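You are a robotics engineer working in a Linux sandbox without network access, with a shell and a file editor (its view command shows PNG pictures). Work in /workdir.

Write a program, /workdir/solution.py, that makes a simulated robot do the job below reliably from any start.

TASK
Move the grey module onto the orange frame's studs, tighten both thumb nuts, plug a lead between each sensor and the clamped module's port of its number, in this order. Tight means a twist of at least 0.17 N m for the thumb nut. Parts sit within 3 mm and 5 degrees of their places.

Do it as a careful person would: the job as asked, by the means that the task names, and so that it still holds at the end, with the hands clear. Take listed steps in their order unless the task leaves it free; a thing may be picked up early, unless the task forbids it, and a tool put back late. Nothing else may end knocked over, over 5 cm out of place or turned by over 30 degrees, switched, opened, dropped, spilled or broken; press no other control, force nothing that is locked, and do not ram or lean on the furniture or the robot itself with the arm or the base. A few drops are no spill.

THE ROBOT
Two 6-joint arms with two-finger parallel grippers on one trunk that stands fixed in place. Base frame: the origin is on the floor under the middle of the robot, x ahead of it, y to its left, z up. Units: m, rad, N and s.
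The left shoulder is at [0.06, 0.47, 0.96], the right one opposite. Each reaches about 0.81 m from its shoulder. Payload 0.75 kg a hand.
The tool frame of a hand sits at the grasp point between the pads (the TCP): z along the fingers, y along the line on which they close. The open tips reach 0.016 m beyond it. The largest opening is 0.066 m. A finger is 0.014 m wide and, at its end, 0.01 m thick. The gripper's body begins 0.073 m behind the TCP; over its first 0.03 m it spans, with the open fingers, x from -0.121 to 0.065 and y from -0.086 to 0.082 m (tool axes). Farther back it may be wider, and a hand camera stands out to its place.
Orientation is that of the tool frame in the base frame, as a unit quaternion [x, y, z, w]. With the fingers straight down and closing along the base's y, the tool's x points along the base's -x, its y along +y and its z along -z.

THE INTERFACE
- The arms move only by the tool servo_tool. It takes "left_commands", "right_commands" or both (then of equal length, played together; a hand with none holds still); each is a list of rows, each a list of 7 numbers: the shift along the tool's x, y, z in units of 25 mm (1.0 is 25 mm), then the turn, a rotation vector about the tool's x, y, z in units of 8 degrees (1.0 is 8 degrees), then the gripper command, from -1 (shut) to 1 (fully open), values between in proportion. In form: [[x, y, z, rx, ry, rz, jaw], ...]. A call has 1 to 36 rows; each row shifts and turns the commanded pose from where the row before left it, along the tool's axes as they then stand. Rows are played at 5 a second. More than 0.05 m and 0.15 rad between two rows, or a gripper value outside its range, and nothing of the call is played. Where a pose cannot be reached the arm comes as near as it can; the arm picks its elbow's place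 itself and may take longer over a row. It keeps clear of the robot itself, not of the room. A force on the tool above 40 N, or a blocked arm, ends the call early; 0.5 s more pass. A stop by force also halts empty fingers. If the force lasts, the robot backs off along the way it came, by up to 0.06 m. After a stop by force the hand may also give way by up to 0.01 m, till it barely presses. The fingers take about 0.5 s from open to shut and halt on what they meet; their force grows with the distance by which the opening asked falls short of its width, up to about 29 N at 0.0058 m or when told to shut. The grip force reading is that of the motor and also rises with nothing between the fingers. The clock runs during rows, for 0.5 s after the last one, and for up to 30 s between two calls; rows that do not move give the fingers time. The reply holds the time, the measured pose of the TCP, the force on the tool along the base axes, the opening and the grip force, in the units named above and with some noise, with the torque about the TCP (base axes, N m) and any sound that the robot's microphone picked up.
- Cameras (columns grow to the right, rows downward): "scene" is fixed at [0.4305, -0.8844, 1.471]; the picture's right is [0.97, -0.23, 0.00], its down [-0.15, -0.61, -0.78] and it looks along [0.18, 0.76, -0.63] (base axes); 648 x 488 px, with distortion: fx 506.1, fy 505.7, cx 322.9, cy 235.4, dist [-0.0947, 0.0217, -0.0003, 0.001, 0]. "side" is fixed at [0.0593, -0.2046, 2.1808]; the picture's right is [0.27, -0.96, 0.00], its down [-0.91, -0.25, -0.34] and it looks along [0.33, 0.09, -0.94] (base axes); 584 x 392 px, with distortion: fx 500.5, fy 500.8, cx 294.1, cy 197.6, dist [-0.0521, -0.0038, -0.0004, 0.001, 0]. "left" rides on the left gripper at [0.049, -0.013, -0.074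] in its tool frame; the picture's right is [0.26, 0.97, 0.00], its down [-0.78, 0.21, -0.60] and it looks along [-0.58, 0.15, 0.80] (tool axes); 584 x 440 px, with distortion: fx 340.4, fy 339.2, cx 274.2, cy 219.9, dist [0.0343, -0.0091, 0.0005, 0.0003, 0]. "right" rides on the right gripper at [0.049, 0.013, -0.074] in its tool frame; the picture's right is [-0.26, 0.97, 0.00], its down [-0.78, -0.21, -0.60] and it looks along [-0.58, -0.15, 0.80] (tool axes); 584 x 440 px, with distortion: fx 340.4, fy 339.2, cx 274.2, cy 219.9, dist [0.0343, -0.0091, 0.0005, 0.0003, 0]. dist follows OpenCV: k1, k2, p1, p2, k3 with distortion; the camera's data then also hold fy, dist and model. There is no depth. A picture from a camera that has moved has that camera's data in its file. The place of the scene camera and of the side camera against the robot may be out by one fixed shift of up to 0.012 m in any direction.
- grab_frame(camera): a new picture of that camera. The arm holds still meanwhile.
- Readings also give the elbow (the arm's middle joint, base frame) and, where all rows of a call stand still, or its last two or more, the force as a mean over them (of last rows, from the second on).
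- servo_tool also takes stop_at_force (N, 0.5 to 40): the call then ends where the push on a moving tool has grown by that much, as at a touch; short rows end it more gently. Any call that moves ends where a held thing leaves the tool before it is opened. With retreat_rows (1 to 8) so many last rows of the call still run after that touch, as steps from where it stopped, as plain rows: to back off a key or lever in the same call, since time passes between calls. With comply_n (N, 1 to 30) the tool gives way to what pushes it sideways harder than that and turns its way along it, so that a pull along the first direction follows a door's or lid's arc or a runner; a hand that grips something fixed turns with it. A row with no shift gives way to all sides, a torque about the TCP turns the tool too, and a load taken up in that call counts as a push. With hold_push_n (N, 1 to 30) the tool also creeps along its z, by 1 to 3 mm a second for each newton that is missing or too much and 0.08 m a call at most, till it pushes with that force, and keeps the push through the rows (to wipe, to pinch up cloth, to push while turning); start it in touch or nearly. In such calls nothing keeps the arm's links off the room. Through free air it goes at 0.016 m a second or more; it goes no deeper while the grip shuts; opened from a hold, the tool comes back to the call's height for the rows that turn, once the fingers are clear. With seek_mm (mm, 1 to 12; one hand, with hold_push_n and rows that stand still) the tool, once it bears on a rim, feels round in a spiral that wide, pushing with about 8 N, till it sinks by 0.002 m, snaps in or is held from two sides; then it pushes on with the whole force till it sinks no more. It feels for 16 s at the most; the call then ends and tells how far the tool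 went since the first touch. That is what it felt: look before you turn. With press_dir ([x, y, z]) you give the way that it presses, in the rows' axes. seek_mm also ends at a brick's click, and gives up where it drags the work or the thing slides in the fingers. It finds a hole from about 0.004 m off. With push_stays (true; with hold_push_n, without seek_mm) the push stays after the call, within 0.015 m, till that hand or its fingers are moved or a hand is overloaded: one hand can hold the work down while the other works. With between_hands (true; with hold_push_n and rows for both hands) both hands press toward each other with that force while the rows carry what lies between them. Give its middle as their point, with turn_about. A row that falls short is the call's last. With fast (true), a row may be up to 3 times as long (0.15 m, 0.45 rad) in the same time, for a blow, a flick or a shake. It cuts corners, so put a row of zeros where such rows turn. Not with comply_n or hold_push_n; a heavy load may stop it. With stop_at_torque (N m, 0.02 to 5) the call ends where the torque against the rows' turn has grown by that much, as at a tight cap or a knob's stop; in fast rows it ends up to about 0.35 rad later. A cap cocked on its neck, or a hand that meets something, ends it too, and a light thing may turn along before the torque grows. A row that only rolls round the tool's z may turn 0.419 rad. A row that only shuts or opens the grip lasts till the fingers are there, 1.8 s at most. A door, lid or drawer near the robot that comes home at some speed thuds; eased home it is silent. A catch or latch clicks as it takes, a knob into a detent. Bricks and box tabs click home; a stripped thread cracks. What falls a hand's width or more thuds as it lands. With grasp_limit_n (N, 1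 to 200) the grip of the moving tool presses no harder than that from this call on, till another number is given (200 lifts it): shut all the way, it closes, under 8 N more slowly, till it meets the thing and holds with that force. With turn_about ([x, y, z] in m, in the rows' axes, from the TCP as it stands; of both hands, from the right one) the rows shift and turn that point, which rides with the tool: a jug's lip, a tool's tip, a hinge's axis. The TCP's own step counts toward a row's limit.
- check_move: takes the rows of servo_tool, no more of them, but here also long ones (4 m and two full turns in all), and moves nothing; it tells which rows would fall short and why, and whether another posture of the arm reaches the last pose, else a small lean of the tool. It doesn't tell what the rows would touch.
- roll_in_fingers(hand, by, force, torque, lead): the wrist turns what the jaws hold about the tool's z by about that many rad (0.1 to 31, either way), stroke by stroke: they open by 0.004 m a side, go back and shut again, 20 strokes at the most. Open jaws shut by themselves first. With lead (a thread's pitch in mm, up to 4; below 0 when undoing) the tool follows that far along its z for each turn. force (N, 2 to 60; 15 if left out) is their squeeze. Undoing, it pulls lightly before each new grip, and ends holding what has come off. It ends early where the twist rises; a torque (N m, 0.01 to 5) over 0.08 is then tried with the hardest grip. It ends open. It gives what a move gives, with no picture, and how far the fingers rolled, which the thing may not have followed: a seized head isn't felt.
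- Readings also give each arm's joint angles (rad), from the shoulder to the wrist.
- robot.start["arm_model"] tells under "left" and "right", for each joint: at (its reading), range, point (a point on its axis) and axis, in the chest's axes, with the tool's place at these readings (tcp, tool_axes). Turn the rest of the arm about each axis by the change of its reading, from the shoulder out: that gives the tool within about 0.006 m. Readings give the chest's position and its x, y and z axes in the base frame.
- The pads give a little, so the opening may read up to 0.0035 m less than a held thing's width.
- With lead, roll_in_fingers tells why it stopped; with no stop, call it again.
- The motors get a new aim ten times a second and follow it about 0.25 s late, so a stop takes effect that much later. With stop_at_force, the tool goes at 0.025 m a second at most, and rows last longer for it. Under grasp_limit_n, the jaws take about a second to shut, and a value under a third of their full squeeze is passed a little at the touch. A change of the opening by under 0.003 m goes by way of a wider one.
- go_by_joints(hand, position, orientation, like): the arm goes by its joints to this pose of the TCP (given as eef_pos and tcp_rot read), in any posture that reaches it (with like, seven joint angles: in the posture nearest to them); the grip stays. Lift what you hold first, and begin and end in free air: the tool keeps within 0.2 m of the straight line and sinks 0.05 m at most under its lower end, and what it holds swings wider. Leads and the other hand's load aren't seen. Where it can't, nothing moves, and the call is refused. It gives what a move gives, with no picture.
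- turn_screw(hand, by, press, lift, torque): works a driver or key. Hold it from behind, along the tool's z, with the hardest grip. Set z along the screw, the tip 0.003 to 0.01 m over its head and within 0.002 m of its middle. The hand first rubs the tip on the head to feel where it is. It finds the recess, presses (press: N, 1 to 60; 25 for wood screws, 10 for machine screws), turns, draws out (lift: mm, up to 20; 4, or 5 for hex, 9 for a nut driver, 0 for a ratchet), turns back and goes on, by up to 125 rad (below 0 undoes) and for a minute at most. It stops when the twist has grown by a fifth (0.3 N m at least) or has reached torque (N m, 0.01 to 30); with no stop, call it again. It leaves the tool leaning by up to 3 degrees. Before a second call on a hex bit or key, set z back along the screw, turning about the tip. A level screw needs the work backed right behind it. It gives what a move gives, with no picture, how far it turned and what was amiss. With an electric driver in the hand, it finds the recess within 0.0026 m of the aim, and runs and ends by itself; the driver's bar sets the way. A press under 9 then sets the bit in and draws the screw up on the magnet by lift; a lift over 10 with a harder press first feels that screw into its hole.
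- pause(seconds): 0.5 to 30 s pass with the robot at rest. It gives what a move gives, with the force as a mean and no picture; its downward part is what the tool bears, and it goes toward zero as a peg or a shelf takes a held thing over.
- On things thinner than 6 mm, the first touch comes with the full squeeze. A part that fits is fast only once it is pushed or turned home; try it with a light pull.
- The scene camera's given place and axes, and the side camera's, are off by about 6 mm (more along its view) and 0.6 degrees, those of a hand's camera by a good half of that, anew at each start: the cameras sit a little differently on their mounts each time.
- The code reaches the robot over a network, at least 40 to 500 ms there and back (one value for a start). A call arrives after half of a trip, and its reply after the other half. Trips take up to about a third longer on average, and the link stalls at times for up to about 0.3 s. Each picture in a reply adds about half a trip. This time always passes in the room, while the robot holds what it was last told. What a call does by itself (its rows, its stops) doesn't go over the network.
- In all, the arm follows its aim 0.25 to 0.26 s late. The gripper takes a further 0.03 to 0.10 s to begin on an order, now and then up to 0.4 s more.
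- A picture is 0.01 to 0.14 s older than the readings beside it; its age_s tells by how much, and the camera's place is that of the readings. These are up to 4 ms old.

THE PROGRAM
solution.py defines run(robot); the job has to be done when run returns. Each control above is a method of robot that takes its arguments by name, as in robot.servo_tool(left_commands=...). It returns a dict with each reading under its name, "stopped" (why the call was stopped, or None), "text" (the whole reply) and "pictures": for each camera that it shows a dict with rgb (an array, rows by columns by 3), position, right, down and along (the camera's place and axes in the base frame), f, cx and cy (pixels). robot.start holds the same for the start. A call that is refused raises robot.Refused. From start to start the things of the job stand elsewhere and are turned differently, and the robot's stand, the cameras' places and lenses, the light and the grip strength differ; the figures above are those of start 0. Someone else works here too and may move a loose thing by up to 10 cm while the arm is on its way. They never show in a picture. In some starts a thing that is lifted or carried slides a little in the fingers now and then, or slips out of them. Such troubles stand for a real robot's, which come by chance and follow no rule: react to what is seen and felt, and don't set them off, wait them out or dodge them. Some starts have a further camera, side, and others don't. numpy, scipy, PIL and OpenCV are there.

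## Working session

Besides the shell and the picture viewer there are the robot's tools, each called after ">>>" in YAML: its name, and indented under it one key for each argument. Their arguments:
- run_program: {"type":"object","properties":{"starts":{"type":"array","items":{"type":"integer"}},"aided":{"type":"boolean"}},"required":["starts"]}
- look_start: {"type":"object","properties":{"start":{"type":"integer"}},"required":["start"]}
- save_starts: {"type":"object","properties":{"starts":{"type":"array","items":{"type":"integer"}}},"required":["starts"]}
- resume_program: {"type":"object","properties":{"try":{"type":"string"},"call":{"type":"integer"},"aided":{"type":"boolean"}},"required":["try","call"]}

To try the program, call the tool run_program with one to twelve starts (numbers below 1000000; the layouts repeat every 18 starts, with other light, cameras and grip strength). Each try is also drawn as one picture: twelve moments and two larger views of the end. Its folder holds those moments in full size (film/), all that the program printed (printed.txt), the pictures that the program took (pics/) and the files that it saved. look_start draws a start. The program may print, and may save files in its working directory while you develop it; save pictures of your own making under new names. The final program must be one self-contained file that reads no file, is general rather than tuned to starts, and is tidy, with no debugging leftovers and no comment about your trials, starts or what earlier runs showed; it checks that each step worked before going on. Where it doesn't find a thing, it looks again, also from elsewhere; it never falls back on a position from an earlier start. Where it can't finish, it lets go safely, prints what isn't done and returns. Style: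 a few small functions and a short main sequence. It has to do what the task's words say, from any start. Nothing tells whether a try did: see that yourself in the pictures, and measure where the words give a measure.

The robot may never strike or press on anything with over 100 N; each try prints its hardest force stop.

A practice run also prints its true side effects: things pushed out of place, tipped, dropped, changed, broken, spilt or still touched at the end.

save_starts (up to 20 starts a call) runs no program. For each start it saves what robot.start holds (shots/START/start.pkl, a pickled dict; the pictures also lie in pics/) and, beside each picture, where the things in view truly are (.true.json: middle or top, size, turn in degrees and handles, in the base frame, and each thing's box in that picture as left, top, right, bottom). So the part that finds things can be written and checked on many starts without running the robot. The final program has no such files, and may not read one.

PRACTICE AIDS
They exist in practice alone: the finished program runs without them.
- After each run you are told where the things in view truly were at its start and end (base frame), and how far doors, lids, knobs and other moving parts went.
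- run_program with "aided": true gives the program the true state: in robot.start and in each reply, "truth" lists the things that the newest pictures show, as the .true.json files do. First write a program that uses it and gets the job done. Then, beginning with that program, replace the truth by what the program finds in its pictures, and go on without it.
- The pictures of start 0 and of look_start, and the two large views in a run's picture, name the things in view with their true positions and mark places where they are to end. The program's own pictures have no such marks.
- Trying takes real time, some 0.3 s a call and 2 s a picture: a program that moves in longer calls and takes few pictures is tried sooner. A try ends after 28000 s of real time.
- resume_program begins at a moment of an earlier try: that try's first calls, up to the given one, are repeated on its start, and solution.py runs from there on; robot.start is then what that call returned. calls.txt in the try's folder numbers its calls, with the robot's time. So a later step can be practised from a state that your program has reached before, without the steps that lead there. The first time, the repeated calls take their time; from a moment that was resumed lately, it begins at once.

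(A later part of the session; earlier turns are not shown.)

View /workdir/v/b.png

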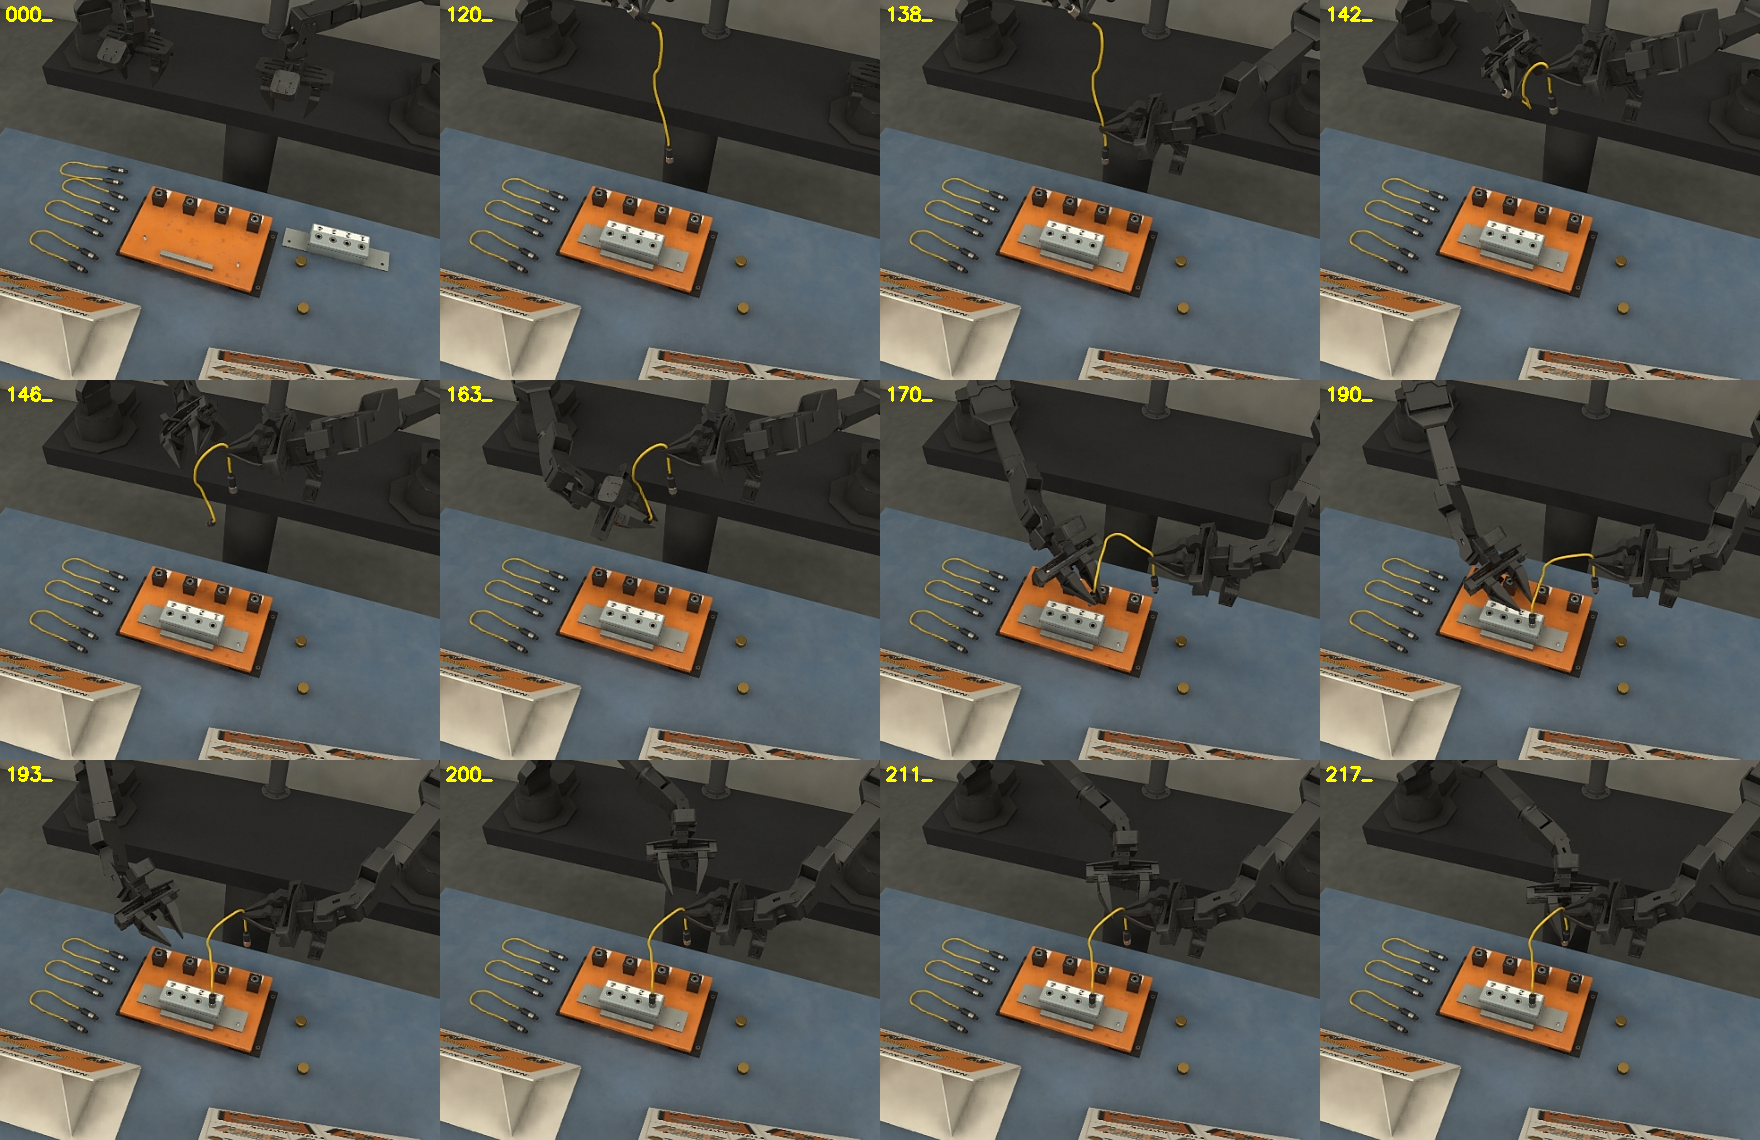

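```bash
cd /workdir; ls; ls src; wc -l src/*; ls runs | tail -20
```

```text
__pycache__
ba.py
build.py
dev.py
e1.py
e10.py
e11.py
e12.py
e13.py
e2.py
e3.py
e4.py
e5.py
e6.py
e7.py
e8.py
e9.py
ed.py
geo_fing.py
geo_frame.py
geo_mod.py
harness.py
kin.py
lib.py
mock.py
off.py
pics
runs
shots
show.py
solution.py
src
start0
t1.py
t10.py
t11.py
t12.py
t13.py
t14.py
t15.py
t16.py
t17.py
t18.py
t19.py
t2.py
t20.py
t21.py
t3.py
t4.py
t5.py
t6.py
t7.py
t8.py
t9.py
tools.py
v
vis.py
10_math.py
20_arm.py
30_see.py
40_parts.py
50_sight.py
55_find.py
60_job.py
61_fit_in.py
62_module.py
64_nuts.py
66_leads.py
90_main.py
  104 src/10_math.py
  251 src/20_arm.py
  172 src/30_see.py
  122 src/40_parts.py
  165 src/50_sight.py
   84 src/55_find.py
   64 src/60_job.py
   64 src/61_fit_in.py
  165 src/62_module.py
  227 src/64_nuts.py
  338 src/66_leads.py
   27 src/90_main.py
 1783 total
024_start9
025_start10
025_start4
025_start5
025_start9
026_start0
026_start11
026_start12
026_start2
026_start3
026_start8
027_start0
027_start2
027_start3
027_start8
028_start4
029_start11
029_start3
029_start4
029_start9
```

```bash
cd /workdir; cat src/66_leads.py
```

```text
# ---------------------------------------------------------------- taking a lead from the table

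PLUG_BALLS = np.array([(0, 0, .004, .004), (0, 0, .016, .0075), (0, 0, .03, .007), (0, 0, .042, .007)])
PLUG_BOX, PLUG_OPENING = ((-.0065, -.0065, 0), (.0065, .0065, .046)), .03
HOLD, STUB, DROOP = .033, .04, .035  # where the pads take a plug; cable left under a pinch; the cable's bending radius


def middle(plug):
    return apply(plug, HOLD * Z)


def place_plugs(job, plugs):
    """Notes where loose plugs lie."""
    job.plugs = plugs
    job.room.clear('loose')
    for k, plug in enumerate(plugs):
        job.room.put(('loose', k), plug, *PLUG_BOX)
        job.room.open_up(middle(plug))


def lying_plugs(job, view, point, half):
    """Notes the plugs that a view shows lying on the table or the plate near a point, and gives them."""
    fits, plugs = [], []
    for z in (job.room.table, job.room.frame[2, 3]):
        near_plate = (np.abs(apply(inv(job.room.frame), point)[:2]) < PLATE + half - .1).all()
        if z == job.room.table or near_plate:
            found = find_plugs(view, flat(*point[:2], z + PLUG_RADIUS), half, np.arange(0, 360, 10) * DEG,
                               spread([.004, .004, .0015], [.05, .05, .15]))
            fits += [fit for fit in found if -.004 < job.room.distance(middle(fit.T), skip='loose') < .016]
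    for fit in sorted(fits, key=lambda fit: -fit.support):
        if all(norm(middle(fit.T) - middle(plug)) > .012 for plug in plugs):
            plugs.append(fit.T)
    place_plugs(job, plugs + [old for old in job.plugs if all(norm(middle(old) - middle(new)) > .02 for new in plugs)])
    return plugs


def lying_grip(job, plug):
    """The best pose (cost, pose) of the right hand to take a lying plug with, or None."""
    arm, plugs, poses, costs = job.right, job.plugs, [], []
    for skew, way, tilt, roll in itertools.product((0, 15, -15, 30, -30, 42, -42), (0, 180), range(0, 56, 9), (0, 180)):
        R = leaning(heading(plug[:3, 2]) + (skew + way) * DEG, tilt * DEG, roll * DEG)
        reach = .0163 - (.0052 - .0049 * np.sin(tilt * DEG)) / np.cos(tilt * DEG)
        poses.append(pose(R, middle(plug) - R @ [.0027, 0, reach - .004 * np.sin(tilt * DEG)]))
        costs.append(1.5 * (skew * DEG) ** 2 + .6 * (tilt * DEG) ** 2)
    place_plugs(job, [other for other in plugs if other is not plug])
    qs = np.array([[arm.joints_for(shifted(T, lift * Z)) for T in poses] for lift in (.004, .025, .05)])
    free = np.min([arm.clearance(q, PLUG_OPENING, True) for q in qs], 0)
    place_plugs(job, plugs)
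    slack = arm.slack(qs).min(0)
    costs = costs + 4 * np.maximum(.25 - slack, 0) + 100 * np.maximum(.005 - free, 0)
    costs[(slack < .04) | (free < .002) | (np.abs(qs[0] - qs[2]).max(1) > .8)] = np.inf
    return (costs.min(), poses[costs.argmin()]) if np.isfinite(costs.min()) else None


def locate_plug(job):
    """A loose plug that the right hand can take, and the pose to take it with."""
    arm, frame = job.right, job.room.frame[:3, 3]
    around = ((-.1, -.24), (.03, -.26), (.15, -.19), (-.02, -.38), (-.16, -.08), (-.03, 0), (.14, -.36), (-.16, .1), (0, .24))
    points = [*map(middle, job.plugs), *(frame + (x, y, -PLATE_HEIGHT) for x, y in around * 2)]
    for attempt, point in enumerate(points):
        place_plugs(job, [plug for plug in job.plugs if norm(middle(plug) - point) > .01])
        plugs = lying_plugs(job, overview(job, arm, point, .22, attempt), point, .2)
        choices = [(grip[0] + 5 * norm(middle(plug) - point), plug, grip[1]) for plug in plugs if (grip := lying_grip(job, plug))]
        say('plugs', [(middle(p) * 1000).round().tolist() for p in plugs], [round(c[0], 2) for c in choices])  #DEV
        if choices:
            return min(choices, key=lambda choice: choice[0])[1:]
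    raise Trouble('no loose lead is to be seen')


def plug_in_view(view, guess, covariance):
    """Fit of a plug near a guessed pose."""
    starts = [guess @ pose(p=.005 * step) for step in (0 * Z, X, -X, Y, -Y, Z, -Z)]
    return max((Fit([view], plug_edges, guess, covariance, (12, 8, 6, 4, 3), T) for T in starts), key=lambda fit: fit.support)


def pick_lead(job):
    """Takes a lying plug into the right hand; gives the grip."""
    arm = job.right
    plug, T = locate_plug(job)
    park(job.left)
    arm.grip(PLUG_OPENING)
    arm.move(shifted(T, .045 * Z))
    arm.settle(shifted(T, .03 * Z), within=2 * MM, tries=3)
    fit = plug_in_view(look(arm), plug, spread([.003, .003, .0015], [.03, .03, .08]))
    say('plug seen', mmdeg(gap(fit.T, plug)), int(fit.support), round(fit.share, 2), 'tilt', round(between(T[:3, 2], -Z) / DEG))  #DEV
    place_plugs(job, [other for other in job.plugs if norm(middle(other) - middle(plug)) > .045])
    if fit.share < .5:
        raise Trouble('the plug is no longer where it was')
    T = shifted(T, (middle(fit.T) - middle(plug)) * [1, 1, .5])
    arm.slide(shifted(T, .003 * Z))
    if arm.settle(T, within=1.5 * MM, tries=5) < 4 * MM:
        arm.grip(0., grasp_limit_n=200)
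    if abs(arm.width - 2 * PLUG_RADIUS) > .003:
        raise Trouble('the right hand missed the plug')
    axis = arm.pose[:3, :3].T @ plug[:3, 2] * [1, 0, 1]
    grip = inv(pose(axes_along(axis, Y), apply(inv(arm.pose), middle(fit.T)) * [1, 0, 1]) @ pose(p=-HOLD * Z))
    arm.carry(PLUG_BALLS, grip)
    arm.slide(shifted(arm.pose, .05 * Z))
    return grip


# ---------------------------------------------------------------- passing a lead from hand to hand

PLUG_TILT, CATCH_OPENING = 68 * DEG, .05


def plug_grip(azimuth):
    """Pose of the tool that holds an upright plug, from the plug's tip."""
    R = leaning(azimuth, PLUG_TILT)
    return pose(R, HOLD * Z - R @ [.0027, 0, .006])


def cable_grip(azimuth):
    """Pose of the tool that pinches the cable over an upright plug, from the plug's tip."""
    R = leaning(azimuth, PLUG_TILT, np.pi)
    return pose(R, (PLUG + STUB) * Z - R @ [.0027, 0, .003])


def level(v):
    return unit(v * [1, 1, 0])


def hanging_end(root, way, length):
    """Where the tip of a plug comes to hang from this length of cable, which leaves a point in the given way."""
    bend = DROOP * (1 + way[2])
    return root + bend * way * [1, 1, 0] / max(norm(way[:2]), .3) - (length - bend + PLUG) * Z


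def course_costs(arm, courses, opening=None, margin=.012, alone=False):
    """What each course (poses joined by straight lines) costs in room and ease; infinite where it can't be followed."""
    costs = []
    for course in courses:
        qs = np.vstack([arm.joints_for(course[0]), *(arm.straight(b, a) for a, b in zip(course, course[1:]))])
        slack, turn = arm.slack(qs).min(), np.abs(np.diff(qs, axis=0)).max(initial=0)
        free = arm.clearance(qs[::-2], opening, alone).min() if slack > 0 and turn < .5 else -1
        costs.append(6 * max(.25 - slack, 0) + turn + 60 * max(margin - free, 0) if free > 0 else np.inf)
    return np.array(costs)


def cheapest(courses, costs):
    say('course', np.argmin(costs), np.round(costs, 1) if len(costs) < 16 else round(min(costs), 2))  #DEV
    if not np.isfinite(min(costs)):
        raise Trouble('no posture suits the lead')
    return courses[np.argmin(costs)]


def passing_spot(job):
    """A place over the plate where both hands reach a hanging lead."""
    x, y, z = job.room.frame[:3, 3]
    return np.array([min(x - .03, .47), np.clip(y, -.04, .02), z + .16])


def hold_up(job, grip):
    """Lifts a lead by the plug in the right hand till the other one hangs at the passing spot.

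    Gives the pose in which the hand can let go once the left one has the cable."""
    arm, tip, courses, costs = job.right, passing_spot(job), [], []
    beside = tip + (PLUG + STUB + .01) * Z + .1 * level(arm.shoulder - tip)
    for turn, tilt, roll in itertools.product((0, 25, -25), (45, 60, 75), (0, 50, -50, 130, -130, 180)):
        R = leaning(heading(tip - arm.shoulder) + turn * DEG, tilt * DEG, roll * DEG)
        root, way = R @ apply(inv(grip), PLUG * Z), R @ grip[2, :3]
        courses.append([pose(R, tip - hanging_end(root, way, CABLE)), pose(R, beside - root)])
        costs.append(way[2] - level(R[:, 2]) @ way + .005 * abs(turn))
    high, low = cheapest(courses, course_costs(arm, courses) + costs)
    lifted = np.clip(arm.joints_for(shifted(arm.pose, .25 * Z)), LOWEST + arm.offsets + .15, HIGHEST + arm.offsets - .02)
    arm.insist([*arm.straight(arm.tool_at(lifted)), np.r_[lifted[0], arm.joints_for(high)[1:]], arm.joints_for(high)],
               'with a lead', pace=.5)
    return low


def find_hanging(arm, near, half):
    """Pose of a plug that hangs near a point, once it has stopped swinging."""
    seen = []
    for _ in range(8):
        view = look(arm)
        toward = level(view.T[:3, 3] - near)
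        planes = [pose(axes_along(toward, -Z), near + PLUG * Z + depth * toward) for depth in np.linspace(-half, half, 5) * .7]
        fits = [fit for plane in planes for fit in find_plugs(view, plane, half + .06, np.arange(-40, 41, 10) * DEG, spread(.012, .25), 3)]
        seen.append(max(fits, key=lambda fit: fit.support).T if fits else None)
        say('hanging', arm.hand, [(int(f.support), round(f.share, 2)) for f in fits], seen[-1] is not None and ((seen[-1][:3, 3] - near) * 1000, seen[-1][:3, 2], plug_truth(seen[-1])))  #DEV
        missed = sum(plug is None for plug in seen[-2:])
        if missed == 2:
            break
        if len(seen) > 1 and not missed and norm(middle(seen[-1]) - middle(seen[-2])) < .004:
            return seen[-1]
        arm.call('pause', seconds=1.3)
    raise Trouble('the %s camera does not see the plug hang still' % arm.hand)


def approach(arm, grip, tip):
    """Two poses from which to look at a hanging plug, and that of the grip on it."""
    return [eyeing(arm, grip[:3, :3], tip + .04 * Z, distance) for distance in (.2, .135)] + [shifted(grip, tip)]


def catch(arm, course, near, lean):
    """Shuts a hand on a hanging plug, or on its cable, along a course laid out for a plug with its tip at `near`.

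    The hand takes on that share of the plug's lean. Gives the grip."""
    plug = pose(p=near)
    arm.grip(CATCH_OPENING)
    for go, T, half in ((arm.move, course[0], .05), (arm.slide, course[1], .015)):
        go(shifted(T, plug[:3, 3] - near))
        plug = find_hanging(arm, plug[:3, 3], half)
    boot = pose(rot(np.cross(Z, plug[:3, 2]) * lean), apply(plug, PLUG * Z))
    T = boot @ shifted(course[2], -near - PLUG * Z)
    arm.slide(shifted(T, -.04 * level(T[:3, 2])))
    arm.slide(T)
    arm.settle(T, within=2 * MM, tries=3)
    look(arm)  #DEV
    arm.grip(0., grasp_limit_n=200)
    say('caught', arm.hand, arm.width)  #DEV
    return inv(boot @ pose(p=-PLUG * Z)) @ arm.pose


def escort_spots(job, port):
    """Where the tip of the second plug dangles while the first goes into a port, and where it is then taken."""
    return port + (-.06, .1, .08), port + (-.11, .03, .075)


def pinch_cable(job, port):
    """The left hand takes the cable just over the plug that hangs at the passing spot; gives the grip."""
    arm, tip = job.left, passing_spot(job)
    grips = [cable_grip(heading(tip - arm.shoulder) + turn * DEG) for turn in range(-50, 51, 10)]
    courses = [approach(arm, G, tip) + [shifted(G, spot) for spot in (tip + .13 * Z, *escort_spots(job, port))] for G in grips]
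    costs = [2 * between(level(G[:3, 2]), -Y) for G in grips]
    grip = catch(arm, cheapest(courses, course_costs(arm, courses, CATCH_OPENING, alone=True) + costs), tip, .5)
    if not .0012 < arm.width < .007:
        raise Trouble('the left hand missed the cable')
    arm.carry(np.array([[0, 0, PLUG + STUB, CABLE_RADIUS]]), grip)
    return grip


def take_hanging(job, tip, socket):
    """The right hand takes the plug that hangs from the left one, in a posture that suits the socket; gives the grip."""
    arm = job.right
    courses = [approach(arm, plug_grip(heading(tip - arm.shoulder) + turn * DEG), tip) for turn in range(-60, 61, 10)]
    ways, onward = ways_in(job, plug_grip(0), socket, [])
    ends, starts = (np.array([arm.joints_for(T) for T in poses]) for poses in ([c[-1] for c in courses], [w[0] for w in ways]))
    change = np.abs(ends[:, None] - starts).max(2)
    costs = course_costs(arm, courses, CATCH_OPENING) + np.where(change < 1, onward + .5 * change, np.inf).min(1)
    costs += [.3 * between(level(course[-1][:3, 2]), -level(job.left.pose[:3, 2])) for course in courses]
    grip = catch(arm, cheapest(courses, costs), tip, 1.)
    if abs(arm.width - 2 * PLUG_RADIUS) > .003:
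        raise Trouble('the right hand missed the hanging plug')
    grip = held_plug(arm, grip)
    arm.carry(PLUG_BALLS, grip)
    return grip


def held_plug(arm, grip):
    """The grip on a plug as the hand's own camera shows it."""
    held = inv(grip)
    centred = pose(axes_along(held[:3, 2] * [1, 0, 1], Y), middle(held) * [1, 0, 1]) @ pose(p=-HOLD * Z)
    view, guess = look(arm), arm.pose @ centred
    fit = plug_in_view(view, guess, carried(spread([.004, .0007, .004], [.015, .15, .015]), arm.pose, guess[:3, 3]))
    say('held plug', mmdeg(gap(inv(arm.pose) @ fit.T, centred)), int(fit.support), round(fit.share, 2), arm.width, plug_truth(fit.T))  #DEV
    return inv(fit.T) @ arm.pose


# ---------------------------------------------------------------- plugging in


def ways_in(job, grip, socket, start):
    """Courses of the right hand that take a plug from the start over a socket and home, and their costs."""
    arm, home = job.right, socket - TIP * Z
    azimuths = heading(socket - arm.shoulder) + np.arange(-60, 61, 5) * DEG
    courses = [start + [shifted(facing(grip, a), home + lift * Z) for lift in (.075, 0)] for a in azimuths]
    return courses, course_costs(arm, courses, PLUG_OPENING, .02, alone=True) + .3 * np.abs(azimuths - azimuths.mean())


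def plug_in(job, grips, socket):
    """Pushes the plug in the right hand, which is over a socket, home."""
    arm, azimuth = job.right, azimuth_of(job.right.pose)

    def measure():
        grips.append(facing(held_plug(arm, grips[-1]), azimuth))
        return shifted(grips[-1], socket - TIP * Z), inv(grips[-1])[:3, 3]

    def attempt(goal, point):
        look(arm)  #DEV
        if bear_down(arm, goal, point, (0, 2, 5), 6 * MM) > 7.5 * MM:
            return False
        for force in (8, 12, 16, 20):
            reply = arm.press(goal, point, -force * Z)
            say('push', force, (apply(arm.pose, point) - apply(goal, point)) * 1000, arm.force)  #DEV
            if 'click' in reply['text']:
                break
        look(arm)  #DEV
        return True

    arm.slide(shifted(facing(grips[-1], azimuth), socket + .012 * Z))
    feel_in(arm, measure, TIP, attempt)
    arm.press(arm.pose, (0, 0, 0), 0 * Z)
    arm.grip(PLUG_OPENING)
    arm.slide(shifted(arm.pose, .02 * Z - .035 * level(arm.pose[:3, 2])))
    job.room.put(('plug', *socket), pose(p=socket - TIP * Z), *PLUG_BOX)


def fit_lead(job, port, sensor):
    left, right = job.arms
    tag('pick')  #DEV
    release = hold_up(job, pick_lead(job))
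    tag('pinch'); film(job)  #DEV
    pinch = pinch_cable(job, port)
    tag('swap'); film(job)  #DEV
    right.slide(shifted(release, apply(left.pose, inv(pinch)[:3, 3]) - passing_spot(job)))
    left.slide(shifted(left.pose, .13 * Z))
    film(job)  #DEV
    right.grip(CATCH_OPENING)
    right.slide(shifted(right.pose, -.05 * level(right.pose[:3, 2])))
    right.call('pause', seconds=5)
    tag('first'); film(job)  #DEV
    root = apply(left.pose @ inv(pinch), (PLUG + STUB) * Z)
    grip = take_hanging(job, hanging_end(root, unit(Z + .2 * level(left.pose[:3, 2])), CABLE - STUB), port)
    film(job)  #DEV
    beside, ready = (pose(left.pose[:3, :3], spot + (left.pose[:3, :3] @ inv(pinch)[:3, :3]) @ pinch[:3, 3]) for spot in escort_spots(job, port))
    above = cheapest(*ways_in(job, grip, port, [right.pose]))[1]
    for share in (1 / 3, 1 / 2, 1):
        for arm, T in ((left, beside), (right, above)):
            arm.slide(nudged(arm.pose, gap(T, arm.pose) * share))
    tag('port'); film(job)  #DEV
    plug_in(job, [grip], port)
    film(job)  #DEV
    right.slide(shifted(right.pose, .06 * Z - .09 * level(right.pose[:3, 2])))
    left.slide(ready)
    tag('second'); film(job)  #DEV
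    grip = take_hanging(job, apply(left.pose, inv(pinch)[:3, 3]), sensor)
    film(job)  #DEV
    left.grip(PLUG_OPENING)
    left.slide(shifted(left.pose, .02 * Z - .08 * level(left.pose[:3, 2])))
    park(left)
    right.slide(cheapest(*ways_in(job, grip, sensor, [right.pose]))[1])
    tag('sensor'); film(job)  #DEV
    plug_in(job, [grip], sensor)
    right.slide(shifted(right.pose, .1 * Z - .03 * level(right.pose[:3, 2])))
    film(job)  #DEV
```

```bash
cd /workdir; cat src/10_math.py src/20_arm.py
```

```text
"""Mounts the module on the frame, tightens both thumb nuts and plugs in the four sensor leads."""
import itertools

import cv2
import numpy as np
from scipy.spatial.transform import Rotation

# ---------------------------------------------------------------- poses (4 x 4 matrices; m, rad)

X, Y, Z = np.eye(3)
DEG, MM = np.pi / 180, 1e-3
inv, norm = np.linalg.inv, np.linalg.norm


class Trouble(Exception):
    """A step did not work; the text says which."""


def rot(vector):
    return Rotation.from_rotvec(vector).as_matrix()


def rotvec(R):
    return Rotation.from_matrix(R).as_rotvec()


def about(axis, angle):
    """Rotation about base axis 0, 1 or 2; the angle may be an array."""
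    R = np.zeros(np.shape(angle) + (3, 3))
    i, j = (axis + 1) % 3, (axis + 2) % 3
    R[..., axis, axis] = 1
    R[..., i, i] = R[..., j, j] = np.cos(angle)
    R[..., j, i] = np.sin(angle)
    R[..., i, j] = -R[..., j, i]
    return R


def pose(R=np.eye(3), p=(0, 0, 0)):
    T = np.eye(4)
    T[:3, :3], T[:3, 3] = R, p
    return T


def flat(x, y, z, yaw=0.):
    return pose(about(2, yaw), (x, y, z))


def shifted(T, shift):
    return pose(T[:3, :3], T[:3, 3] + shift)


def nudged(T, step):
    """T shifted by step[:3] and turned by step[3:] about its own origin."""
    return pose(rot(step[3:]) @ T[:3, :3], T[:3, 3] + step[:3])


def gap(A, B):
    """The step that takes B to A."""
    return np.r_[A[:3, 3] - B[:3, 3], rotvec(A[:3, :3] @ B[:3, :3].T)]


def apply(T, points):
    return np.asarray(points) @ T[:3, :3].T + T[:3, 3]


def unit(v):
    return np.asarray(v, float) / norm(v)


def wrap(angle):
    return (angle + np.pi) % (2 * np.pi) - np.pi


def heading(v):
    return np.arctan2(v[1], v[0])


def between(a, b):
    return np.arccos(np.clip(unit(a) @ unit(b), -1, 1))


def axes_along(z, toward=X):
    """Axes with this z, and x as near as it can be to `toward`."""
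    z = unit(z)
    y = np.cross(z, toward)
    y = unit(y if norm(y) > 1e-6 else np.cross(z, Y))
    return np.c_[np.cross(y, z), y, z]


def leaning(azimuth, tilt, roll=0.):
    """Tool axes with the fingers `tilt` off straight down toward `azimuth`; roll 0 has the camera below."""
    return about(2, azimuth) @ about(1, np.pi - tilt) @ about(2, roll)


def spread(shift, turn):
    """Covariance of a pose from its standard deviations (one or three of each)."""
    return np.diag(np.r_[np.broadcast_to(shift, 3), np.broadcast_to(turn, 3)] ** 2)


def carried(covariance, A, point):
    """A covariance given in the axes of pose A, as that of a point which rides along (base axes)."""
    L = np.kron(np.eye(2), A[:3, :3])
    L[:3, 3:] = np.cross(A[:3, :3].T, point - A[:3, 3]).T
    return L @ covariance @ L.T


# ---------------------------------------------------------------- the arms

SIDE = {'left': 1, 'right': -1}
UPPER_ARM, FOREARM, HAND, CROOK = np.hypot(.3, .06), .3, .1997, np.arctan2(.06, .3)
# The wrist is kept bent one way and the elbow off straight, where rows can be followed.
LOWEST = np.array([-2.9, -1.7, .47, -2.95, .24, -2.95])
HIGHEST = np.array([2.9, 1.215, 2.8, 2.95, 2.12, 2.95])
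STIFFNESS = np.array([80., 240, 220, 55, 70, 25])
WIDEST = .066


def chain(shoulder, q):
    """Elbow, wrist, TCP and tool axes; q may hold many postures."""
    q = np.asarray(q)
    base = about(2, q[..., 0])
    elbow = shoulder + (base @ about(1, q[..., 1] + CROOK))[..., 2] * UPPER_ARM
    R = base @ about(1, q[..., 1] + q[..., 2])
    wrist = elbow + R[..., 2] * FOREARM
    R = R @ about(2, q[..., 3]) @ about(1, q[..., 4]) @ about(2, q[..., 5])
    return elbow, wrist, wrist + R[..., 2] * HAND, R


def solve_joints(shoulder, T):
    """Joint angles for a tool pose, as near as the arm's length allows."""
    w = T[:3, 3] - T[:3, 2] * HAND - shoulder
    bend = np.arccos(np.clip((w @ w - UPPER_ARM ** 2 - FOREARM ** 2) / (2 * UPPER_ARM * FOREARM), -1, 1))
    lift = np.arctan2(norm(w[:2]), w[2]) - np.arctan2(FOREARM * np.sin(bend), UPPER_ARM + FOREARM * np.cos(bend))
    M = (about(2, heading(w)) @ about(1, lift + bend)).T @ T[:3, :3]
    return np.array([heading(w), lift - CROOK, bend + CROOK, np.arctan2(M[1, 2], M[0, 2]),
                     np.arccos(np.clip(M[2, 2], -1, 1)), np.arctan2(M[2, 1], -M[2, 0])])


def hand_balls(side, opening):
    """Balls (x, y, z, radius; tool axes) that cover the fingers, the gripper and its cameras."""
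    balls = []
    for s in (1, -1):
        for x, y, z, r in ((2, 4, 10, 6), (1, 6, 0, 8), (5, 8, -13, 9), (-5, 8, -13, 9), (7, 12, -30, 12),
                           (-10, 12, -30, 12), (5, 18, -52, 20), (-10, 18, -52, 20)):
            balls.append((x, s * (opening / 2 / MM + y), z, r))
    balls += [(x, y, -93, 20) for x in (-12, 12) for y in (-66, -33, 0, 33, 66)]
    balls += [(47, y - 13 * side, z, 18) for y in (-12, 12) for z in (-91, -112)]
    balls += [(x, y, z, 24) for x, z in ((-50, -110), (-75, -100), (-97, -97), (-97, -125)) for y in (-10, 10)]
    balls += [(0, 0, z, 45) for z in (-130, -165, -200)]
    return np.array(balls) * MM


class Arm:
    """One arm. Its poses are true ones: the readings corrected by the joints' measured offsets."""

    def __init__(self, robot, hand, room):
        self.robot, self.hand, self.room, self.side = robot, hand, room, SIDE[hand]
        self.shoulder = np.array(robot.start['chest position']) + [.06, .47 * self.side, 0]
        self.offsets, self.strain, self.lens = np.zeros(6), np.zeros(6), None
        self.opening, self.held, self.load, self.taken_at, self.other = WIDEST, 0., np.zeros((0, 4)), None, None
        self.note(robot.start)
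        self.aim = self.reading - self.friction(self.reading)[0]

    def note(self, reply):
        mirror = np.array([-self.side, 1, 1, -self.side, 1, -self.side])
        self.reading = np.delete(reply[self.hand + '_joint angles'], 2) * mirror
        self.rounding = reply[self.hand + '_eef_pos'] - self.tool_at(self.reading)[:3, 3]
        self.width = reply[self.hand + '_gripper_width']
        self.force = np.array(reply[self.hand + '_force'])

    def tool_at(self, q):
        return pose(*chain(self.shoulder, q)[:1:-1])

    def joints_for(self, T):
        return solve_joints(self.shoulder, T)

    @property
    def joints(self):
        return self.reading + self.offsets

    @property
    def pose(self):
        return shifted(self.tool_at(self.joints), self.rounding)

    def slack(self, q):
        """How far a posture is from the joints' limits; the elbow needs more room than the others."""
        return np.minimum((q - self.offsets - LOWEST) * [1, 1, .5, 1, 1, 1], HIGHEST - q + self.offsets).min(-1)

    def jacobian(self, q, point):
        """How a point of the tool shifts, and the tool turns, with each joint."""
        at = pose(p=point)
        return np.array([gap(self.tool_at(q + 1e-5 * e) @ at, self.tool_at(q) @ at) for e in np.eye(6)]).T / 1e-5

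    def friction(self, q):
        """How far each joint sags under its aim, and half the band in which it sticks."""
        reach = norm((self.tool_at(q)[:3, 3] - self.shoulder)[:2])
        return (np.array([0, 2.71 * reach - .23, .46, 0, .2, 0]) * DEG,
                np.array([.22, .36 + .7 * reach, .5, .15, .14, .3]) * DEG)

    # -- keeping clear

    def balls(self, q, opening=None):
        """Centres and radii of the balls that cover the arm in these postures: as it is, or empty with this opening."""
        elbow, wrist, tcp, R = chain(self.shoulder, np.atleast_2d(q))
        hand = np.vstack([hand_balls(self.side, self.width), self.load]) if opening is None else hand_balls(self.side, opening)
        links = [elbow + (wrist - elbow) * t for t in np.linspace(0, .85, 6)]
        centres = np.concatenate([tcp[:, None] + hand[:, :3] @ R.swapaxes(1, 2), np.stack(links, 1)], 1)
        return centres, np.r_[hand[:, 3], [.045] * len(links)]

    def clearance(self, q, opening=None, alone=False):
        """Least distance to the things in the room and to the other arm, for each posture."""
        centres, radii = self.balls(q, opening)
        free = (self.room.distance(centres) - radii).min(1)
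        if alone:
            return free
        others, sizes = self.other.balls(self.other.joints)
        apart = norm(centres[:, :, None] - others[0], axis=-1) - radii[:, None] - sizes
        return np.minimum(free, apart.min((1, 2)))

    def route(self, goal, margin=.025):
        """Postures that lead to the goal with room to spare, over a stop between if need be."""
        start, rng = self.joints, np.random.default_rng(0)
        ends = np.minimum(self.clearance([start, goal]) - 2 * MM, margin)

        def passable(a, b):
            qs = np.linspace(a, b, 3 + int(np.abs(b - a).max() / .05))
            away = [norm(self.balls(qs)[0] - self.balls(end)[0], axis=2).max(1) for end in (start, goal)]
            needed = np.minimum(margin, np.minimum(ends[0] + .15 * away[0], ends[1] + .15 * away[1]))
            return (self.clearance(qs) >= needed - 1e-6).all()

        def raised(q, lift, back):
            T = self.tool_at(q)
            return self.joints_for(shifted(T, lift * Z + back * unit((self.shoulder - T[:3, 3]) * [1, 1, 0])))

        options = [[]] + [[raised(start, h, b), raised(goal, h, b)] for h in (.04, .09, .16) for b in (0, .06)]
        options += [[raised(start, *rng.uniform(0, .2, 2)),
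                     raised(start + rng.uniform(size=6) * (goal - start), *rng.uniform([.05, 0], [.3, .25])),
                     raised(goal, *rng.uniform(0, .2, 2))] for _ in range(60)]
        for stops in options:
            stops = [start, *(np.clip(q, LOWEST + self.offsets, HIGHEST + self.offsets) for q in stops), goal]
            if all(passable(a, b) for a, b in zip(stops, stops[1:])):
                return stops[1:]
        raise Trouble('the %s arm finds no free way' % self.hand)

    # -- moving

    def call(self, name, **arguments):
        reply = getattr(self.robot, name)(**arguments)
        self.note(reply)
        self.other.note(reply)
        return reply

    def rows_to(self, aims):
        """Rows that take the commanded pose through these aims (joint angles as read)."""
        rows, jaw = [], float(np.clip(2 * self.opening / WIDEST - 1, -1, 1))
        for aim in aims:
            step = gap(self.tool_at(aim), self.tool_at(self.aim))
            for q in np.linspace(self.aim, aim, 2 + int(max(norm(step[:3]) / .045, norm(step[3:]) / .135)))[1:]:
                D = inv(self.tool_at(self.aim)) @ self.tool_at(q)
                rows.append(np.r_[D[:3, 3] / .025, rotvec(D[:3, :3]) / (8 * DEG), jaw].round(5).tolist())
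                self.aim = q
        return rows

    def play(self, aims, **options):
        rows = self.rows_to(aims)
        for first in range(0, len(rows), 36):
            reply = self.call('servo_tool', **{self.hand + '_commands': rows[first:first + 36]}, **options)
            reply['short'] = bool(reply['stopped']) or 'out of reach' in reply['text']
            if reply['short']:
                self.aim, self.strain = self.reading - self.friction(self.reading)[0], np.zeros(6)
                break
        if self.width < self.held - min(.004, self.held / 2):
            self.carry()
            raise Trouble('a part slipped out of the %s hand' % self.hand)
        return reply

    def follow(self, stops, pace=1., push=None, **options):
        """Runs through these postures, with each moving joint aimed past its friction.

        With push (a point of the tool, force and torque) the soft joints are strained so that it bears on so."""
        path = [self.joints]
        for q in stops:
            step, swing = gap(self.tool_at(q), self.tool_at(path[-1])), np.abs(q - path[-1])
            rows = max(norm(step[:3]) / .03, swing[:3].sum() / .08, swing[3:].sum() / .12) / pace
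            path += list(np.linspace(path[-1], q, 2 + int(rows))[1:])
        lead, aims = self.aim - self.strain - self.reading + self.friction(self.reading)[0], []
        for before, q in zip(path, path[1:]):
            sag, band = self.friction(q)
            lead = np.clip(lead * (q != before) + 12 * (q - before), -band, band)
            self.strain = self.jacobian(q, push[0]).T @ np.r_[push[1], push[2]] / STIFFNESS if push else np.zeros(6)
            aims.append(q - self.offsets - sag + lead + self.strain)
        reply = self.play(aims, **options)
        if not push and not reply['short']:
            trust = 1 if len(path) > 3 else .6
            self.aim = self.aim + trust * (self.reading - self.friction(self.reading)[0] + lead - self.aim)
        return reply

    def grip(self, opening, **options):
        if opening:
            self.carry()
        self.opening = opening
        return self.play([self.aim], **options)

    def carry(self, balls=np.zeros((0, 4)), grip=np.eye(4)):
        """Notes what the hand holds, as balls in the part's axes; `grip` is the tool's pose in those axes."""
        self.load, self.held = np.c_[apply(inv(grip), balls[:, :3]), balls[:, 3]], self.width * (len(balls) > 0)
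        self.taken_at = self.pose

    def insist(self, stops, what, **options):
        reply = self.follow(stops, **options)
        if reply['short']:
            raise Trouble('the %s arm was held up on its way %s' % (self.hand, what))

    def move(self, T, pace=1.):
        """Goes to a pose round whatever is in the way."""
        goal = self.joints_for(T)
        if self.follow(self.route(goal), pace)['short']:
            self.insist(self.route(goal), 'to a pose', pace=pace / 2)

    def straight(self, T, start=None):
        """Postures along the straight line to a pose."""
        start = self.pose if start is None else start
        step = gap(T, start)
        count = 1 + int(max(norm(step[:3]) / .015, norm(step[3:]) / .06))
        return np.array([self.joints_for(nudged(start, step * k / count)) for k in range(1, count + 1)])

    def slide(self, T, pace=.5, **options):
        """Goes straight to a pose."""
        stops = self.straight(T)
        if np.abs(np.diff(np.vstack([self.joints, stops]), axis=0)).max() > .7:
            raise Trouble('the %s wrist cannot follow a straight line' % self.hand)
        return self.follow(stops, pace, **options)

    def settle(self, T, point=(0, 0, 0), within=1.2 * MM, tries=6):
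        """Works a point of the tool onto its place; each joint that is near enough is left alone."""
        for _ in range(tries):
            now = self.pose
            miss, askew = apply(T, point) - apply(now, point), norm(gap(T, now)[3:]) > .8 * DEG
            if norm(miss) < within and not askew:
                break
            step = self.joints_for(T if askew else shifted(now, miss)) - self.joints_for(now)
            if not askew:
                J = self.jacobian(self.joints, point)[:3, :3]
                step[:3], step[3:] = np.linalg.solve(J.T @ J + 1e-3 * np.eye(3), J.T @ miss), 0
                step[:3] *= norm(J, axis=0) * np.abs(step[:3]) > within / 2
            self.follow([self.joints + step])
        if norm(apply(T, point) - apply(self.pose, point)) > within * 1.5: say('UNSETTLED', self.hand, (apply(T, point) - apply(self.pose, point)) * 1000, within, tries)  #DEV
        return norm(apply(T, point) - apply(self.pose, point))

    def press(self, T, point, force, torque=(0, 0, 0), pace=.25, **options):
        """Aims at a pose in contact; each joint that is near enough is left alone."""
        stops = self.straight(T)
        idle = (norm(self.jacobian(self.joints, point)[:3], axis=0) + .1) * np.abs(stops - self.joints).max(0) < .5 * MM
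        stops[:, idle] = self.joints[idle]
        return self.follow(stops, pace, (point, force, torque), **options)
```

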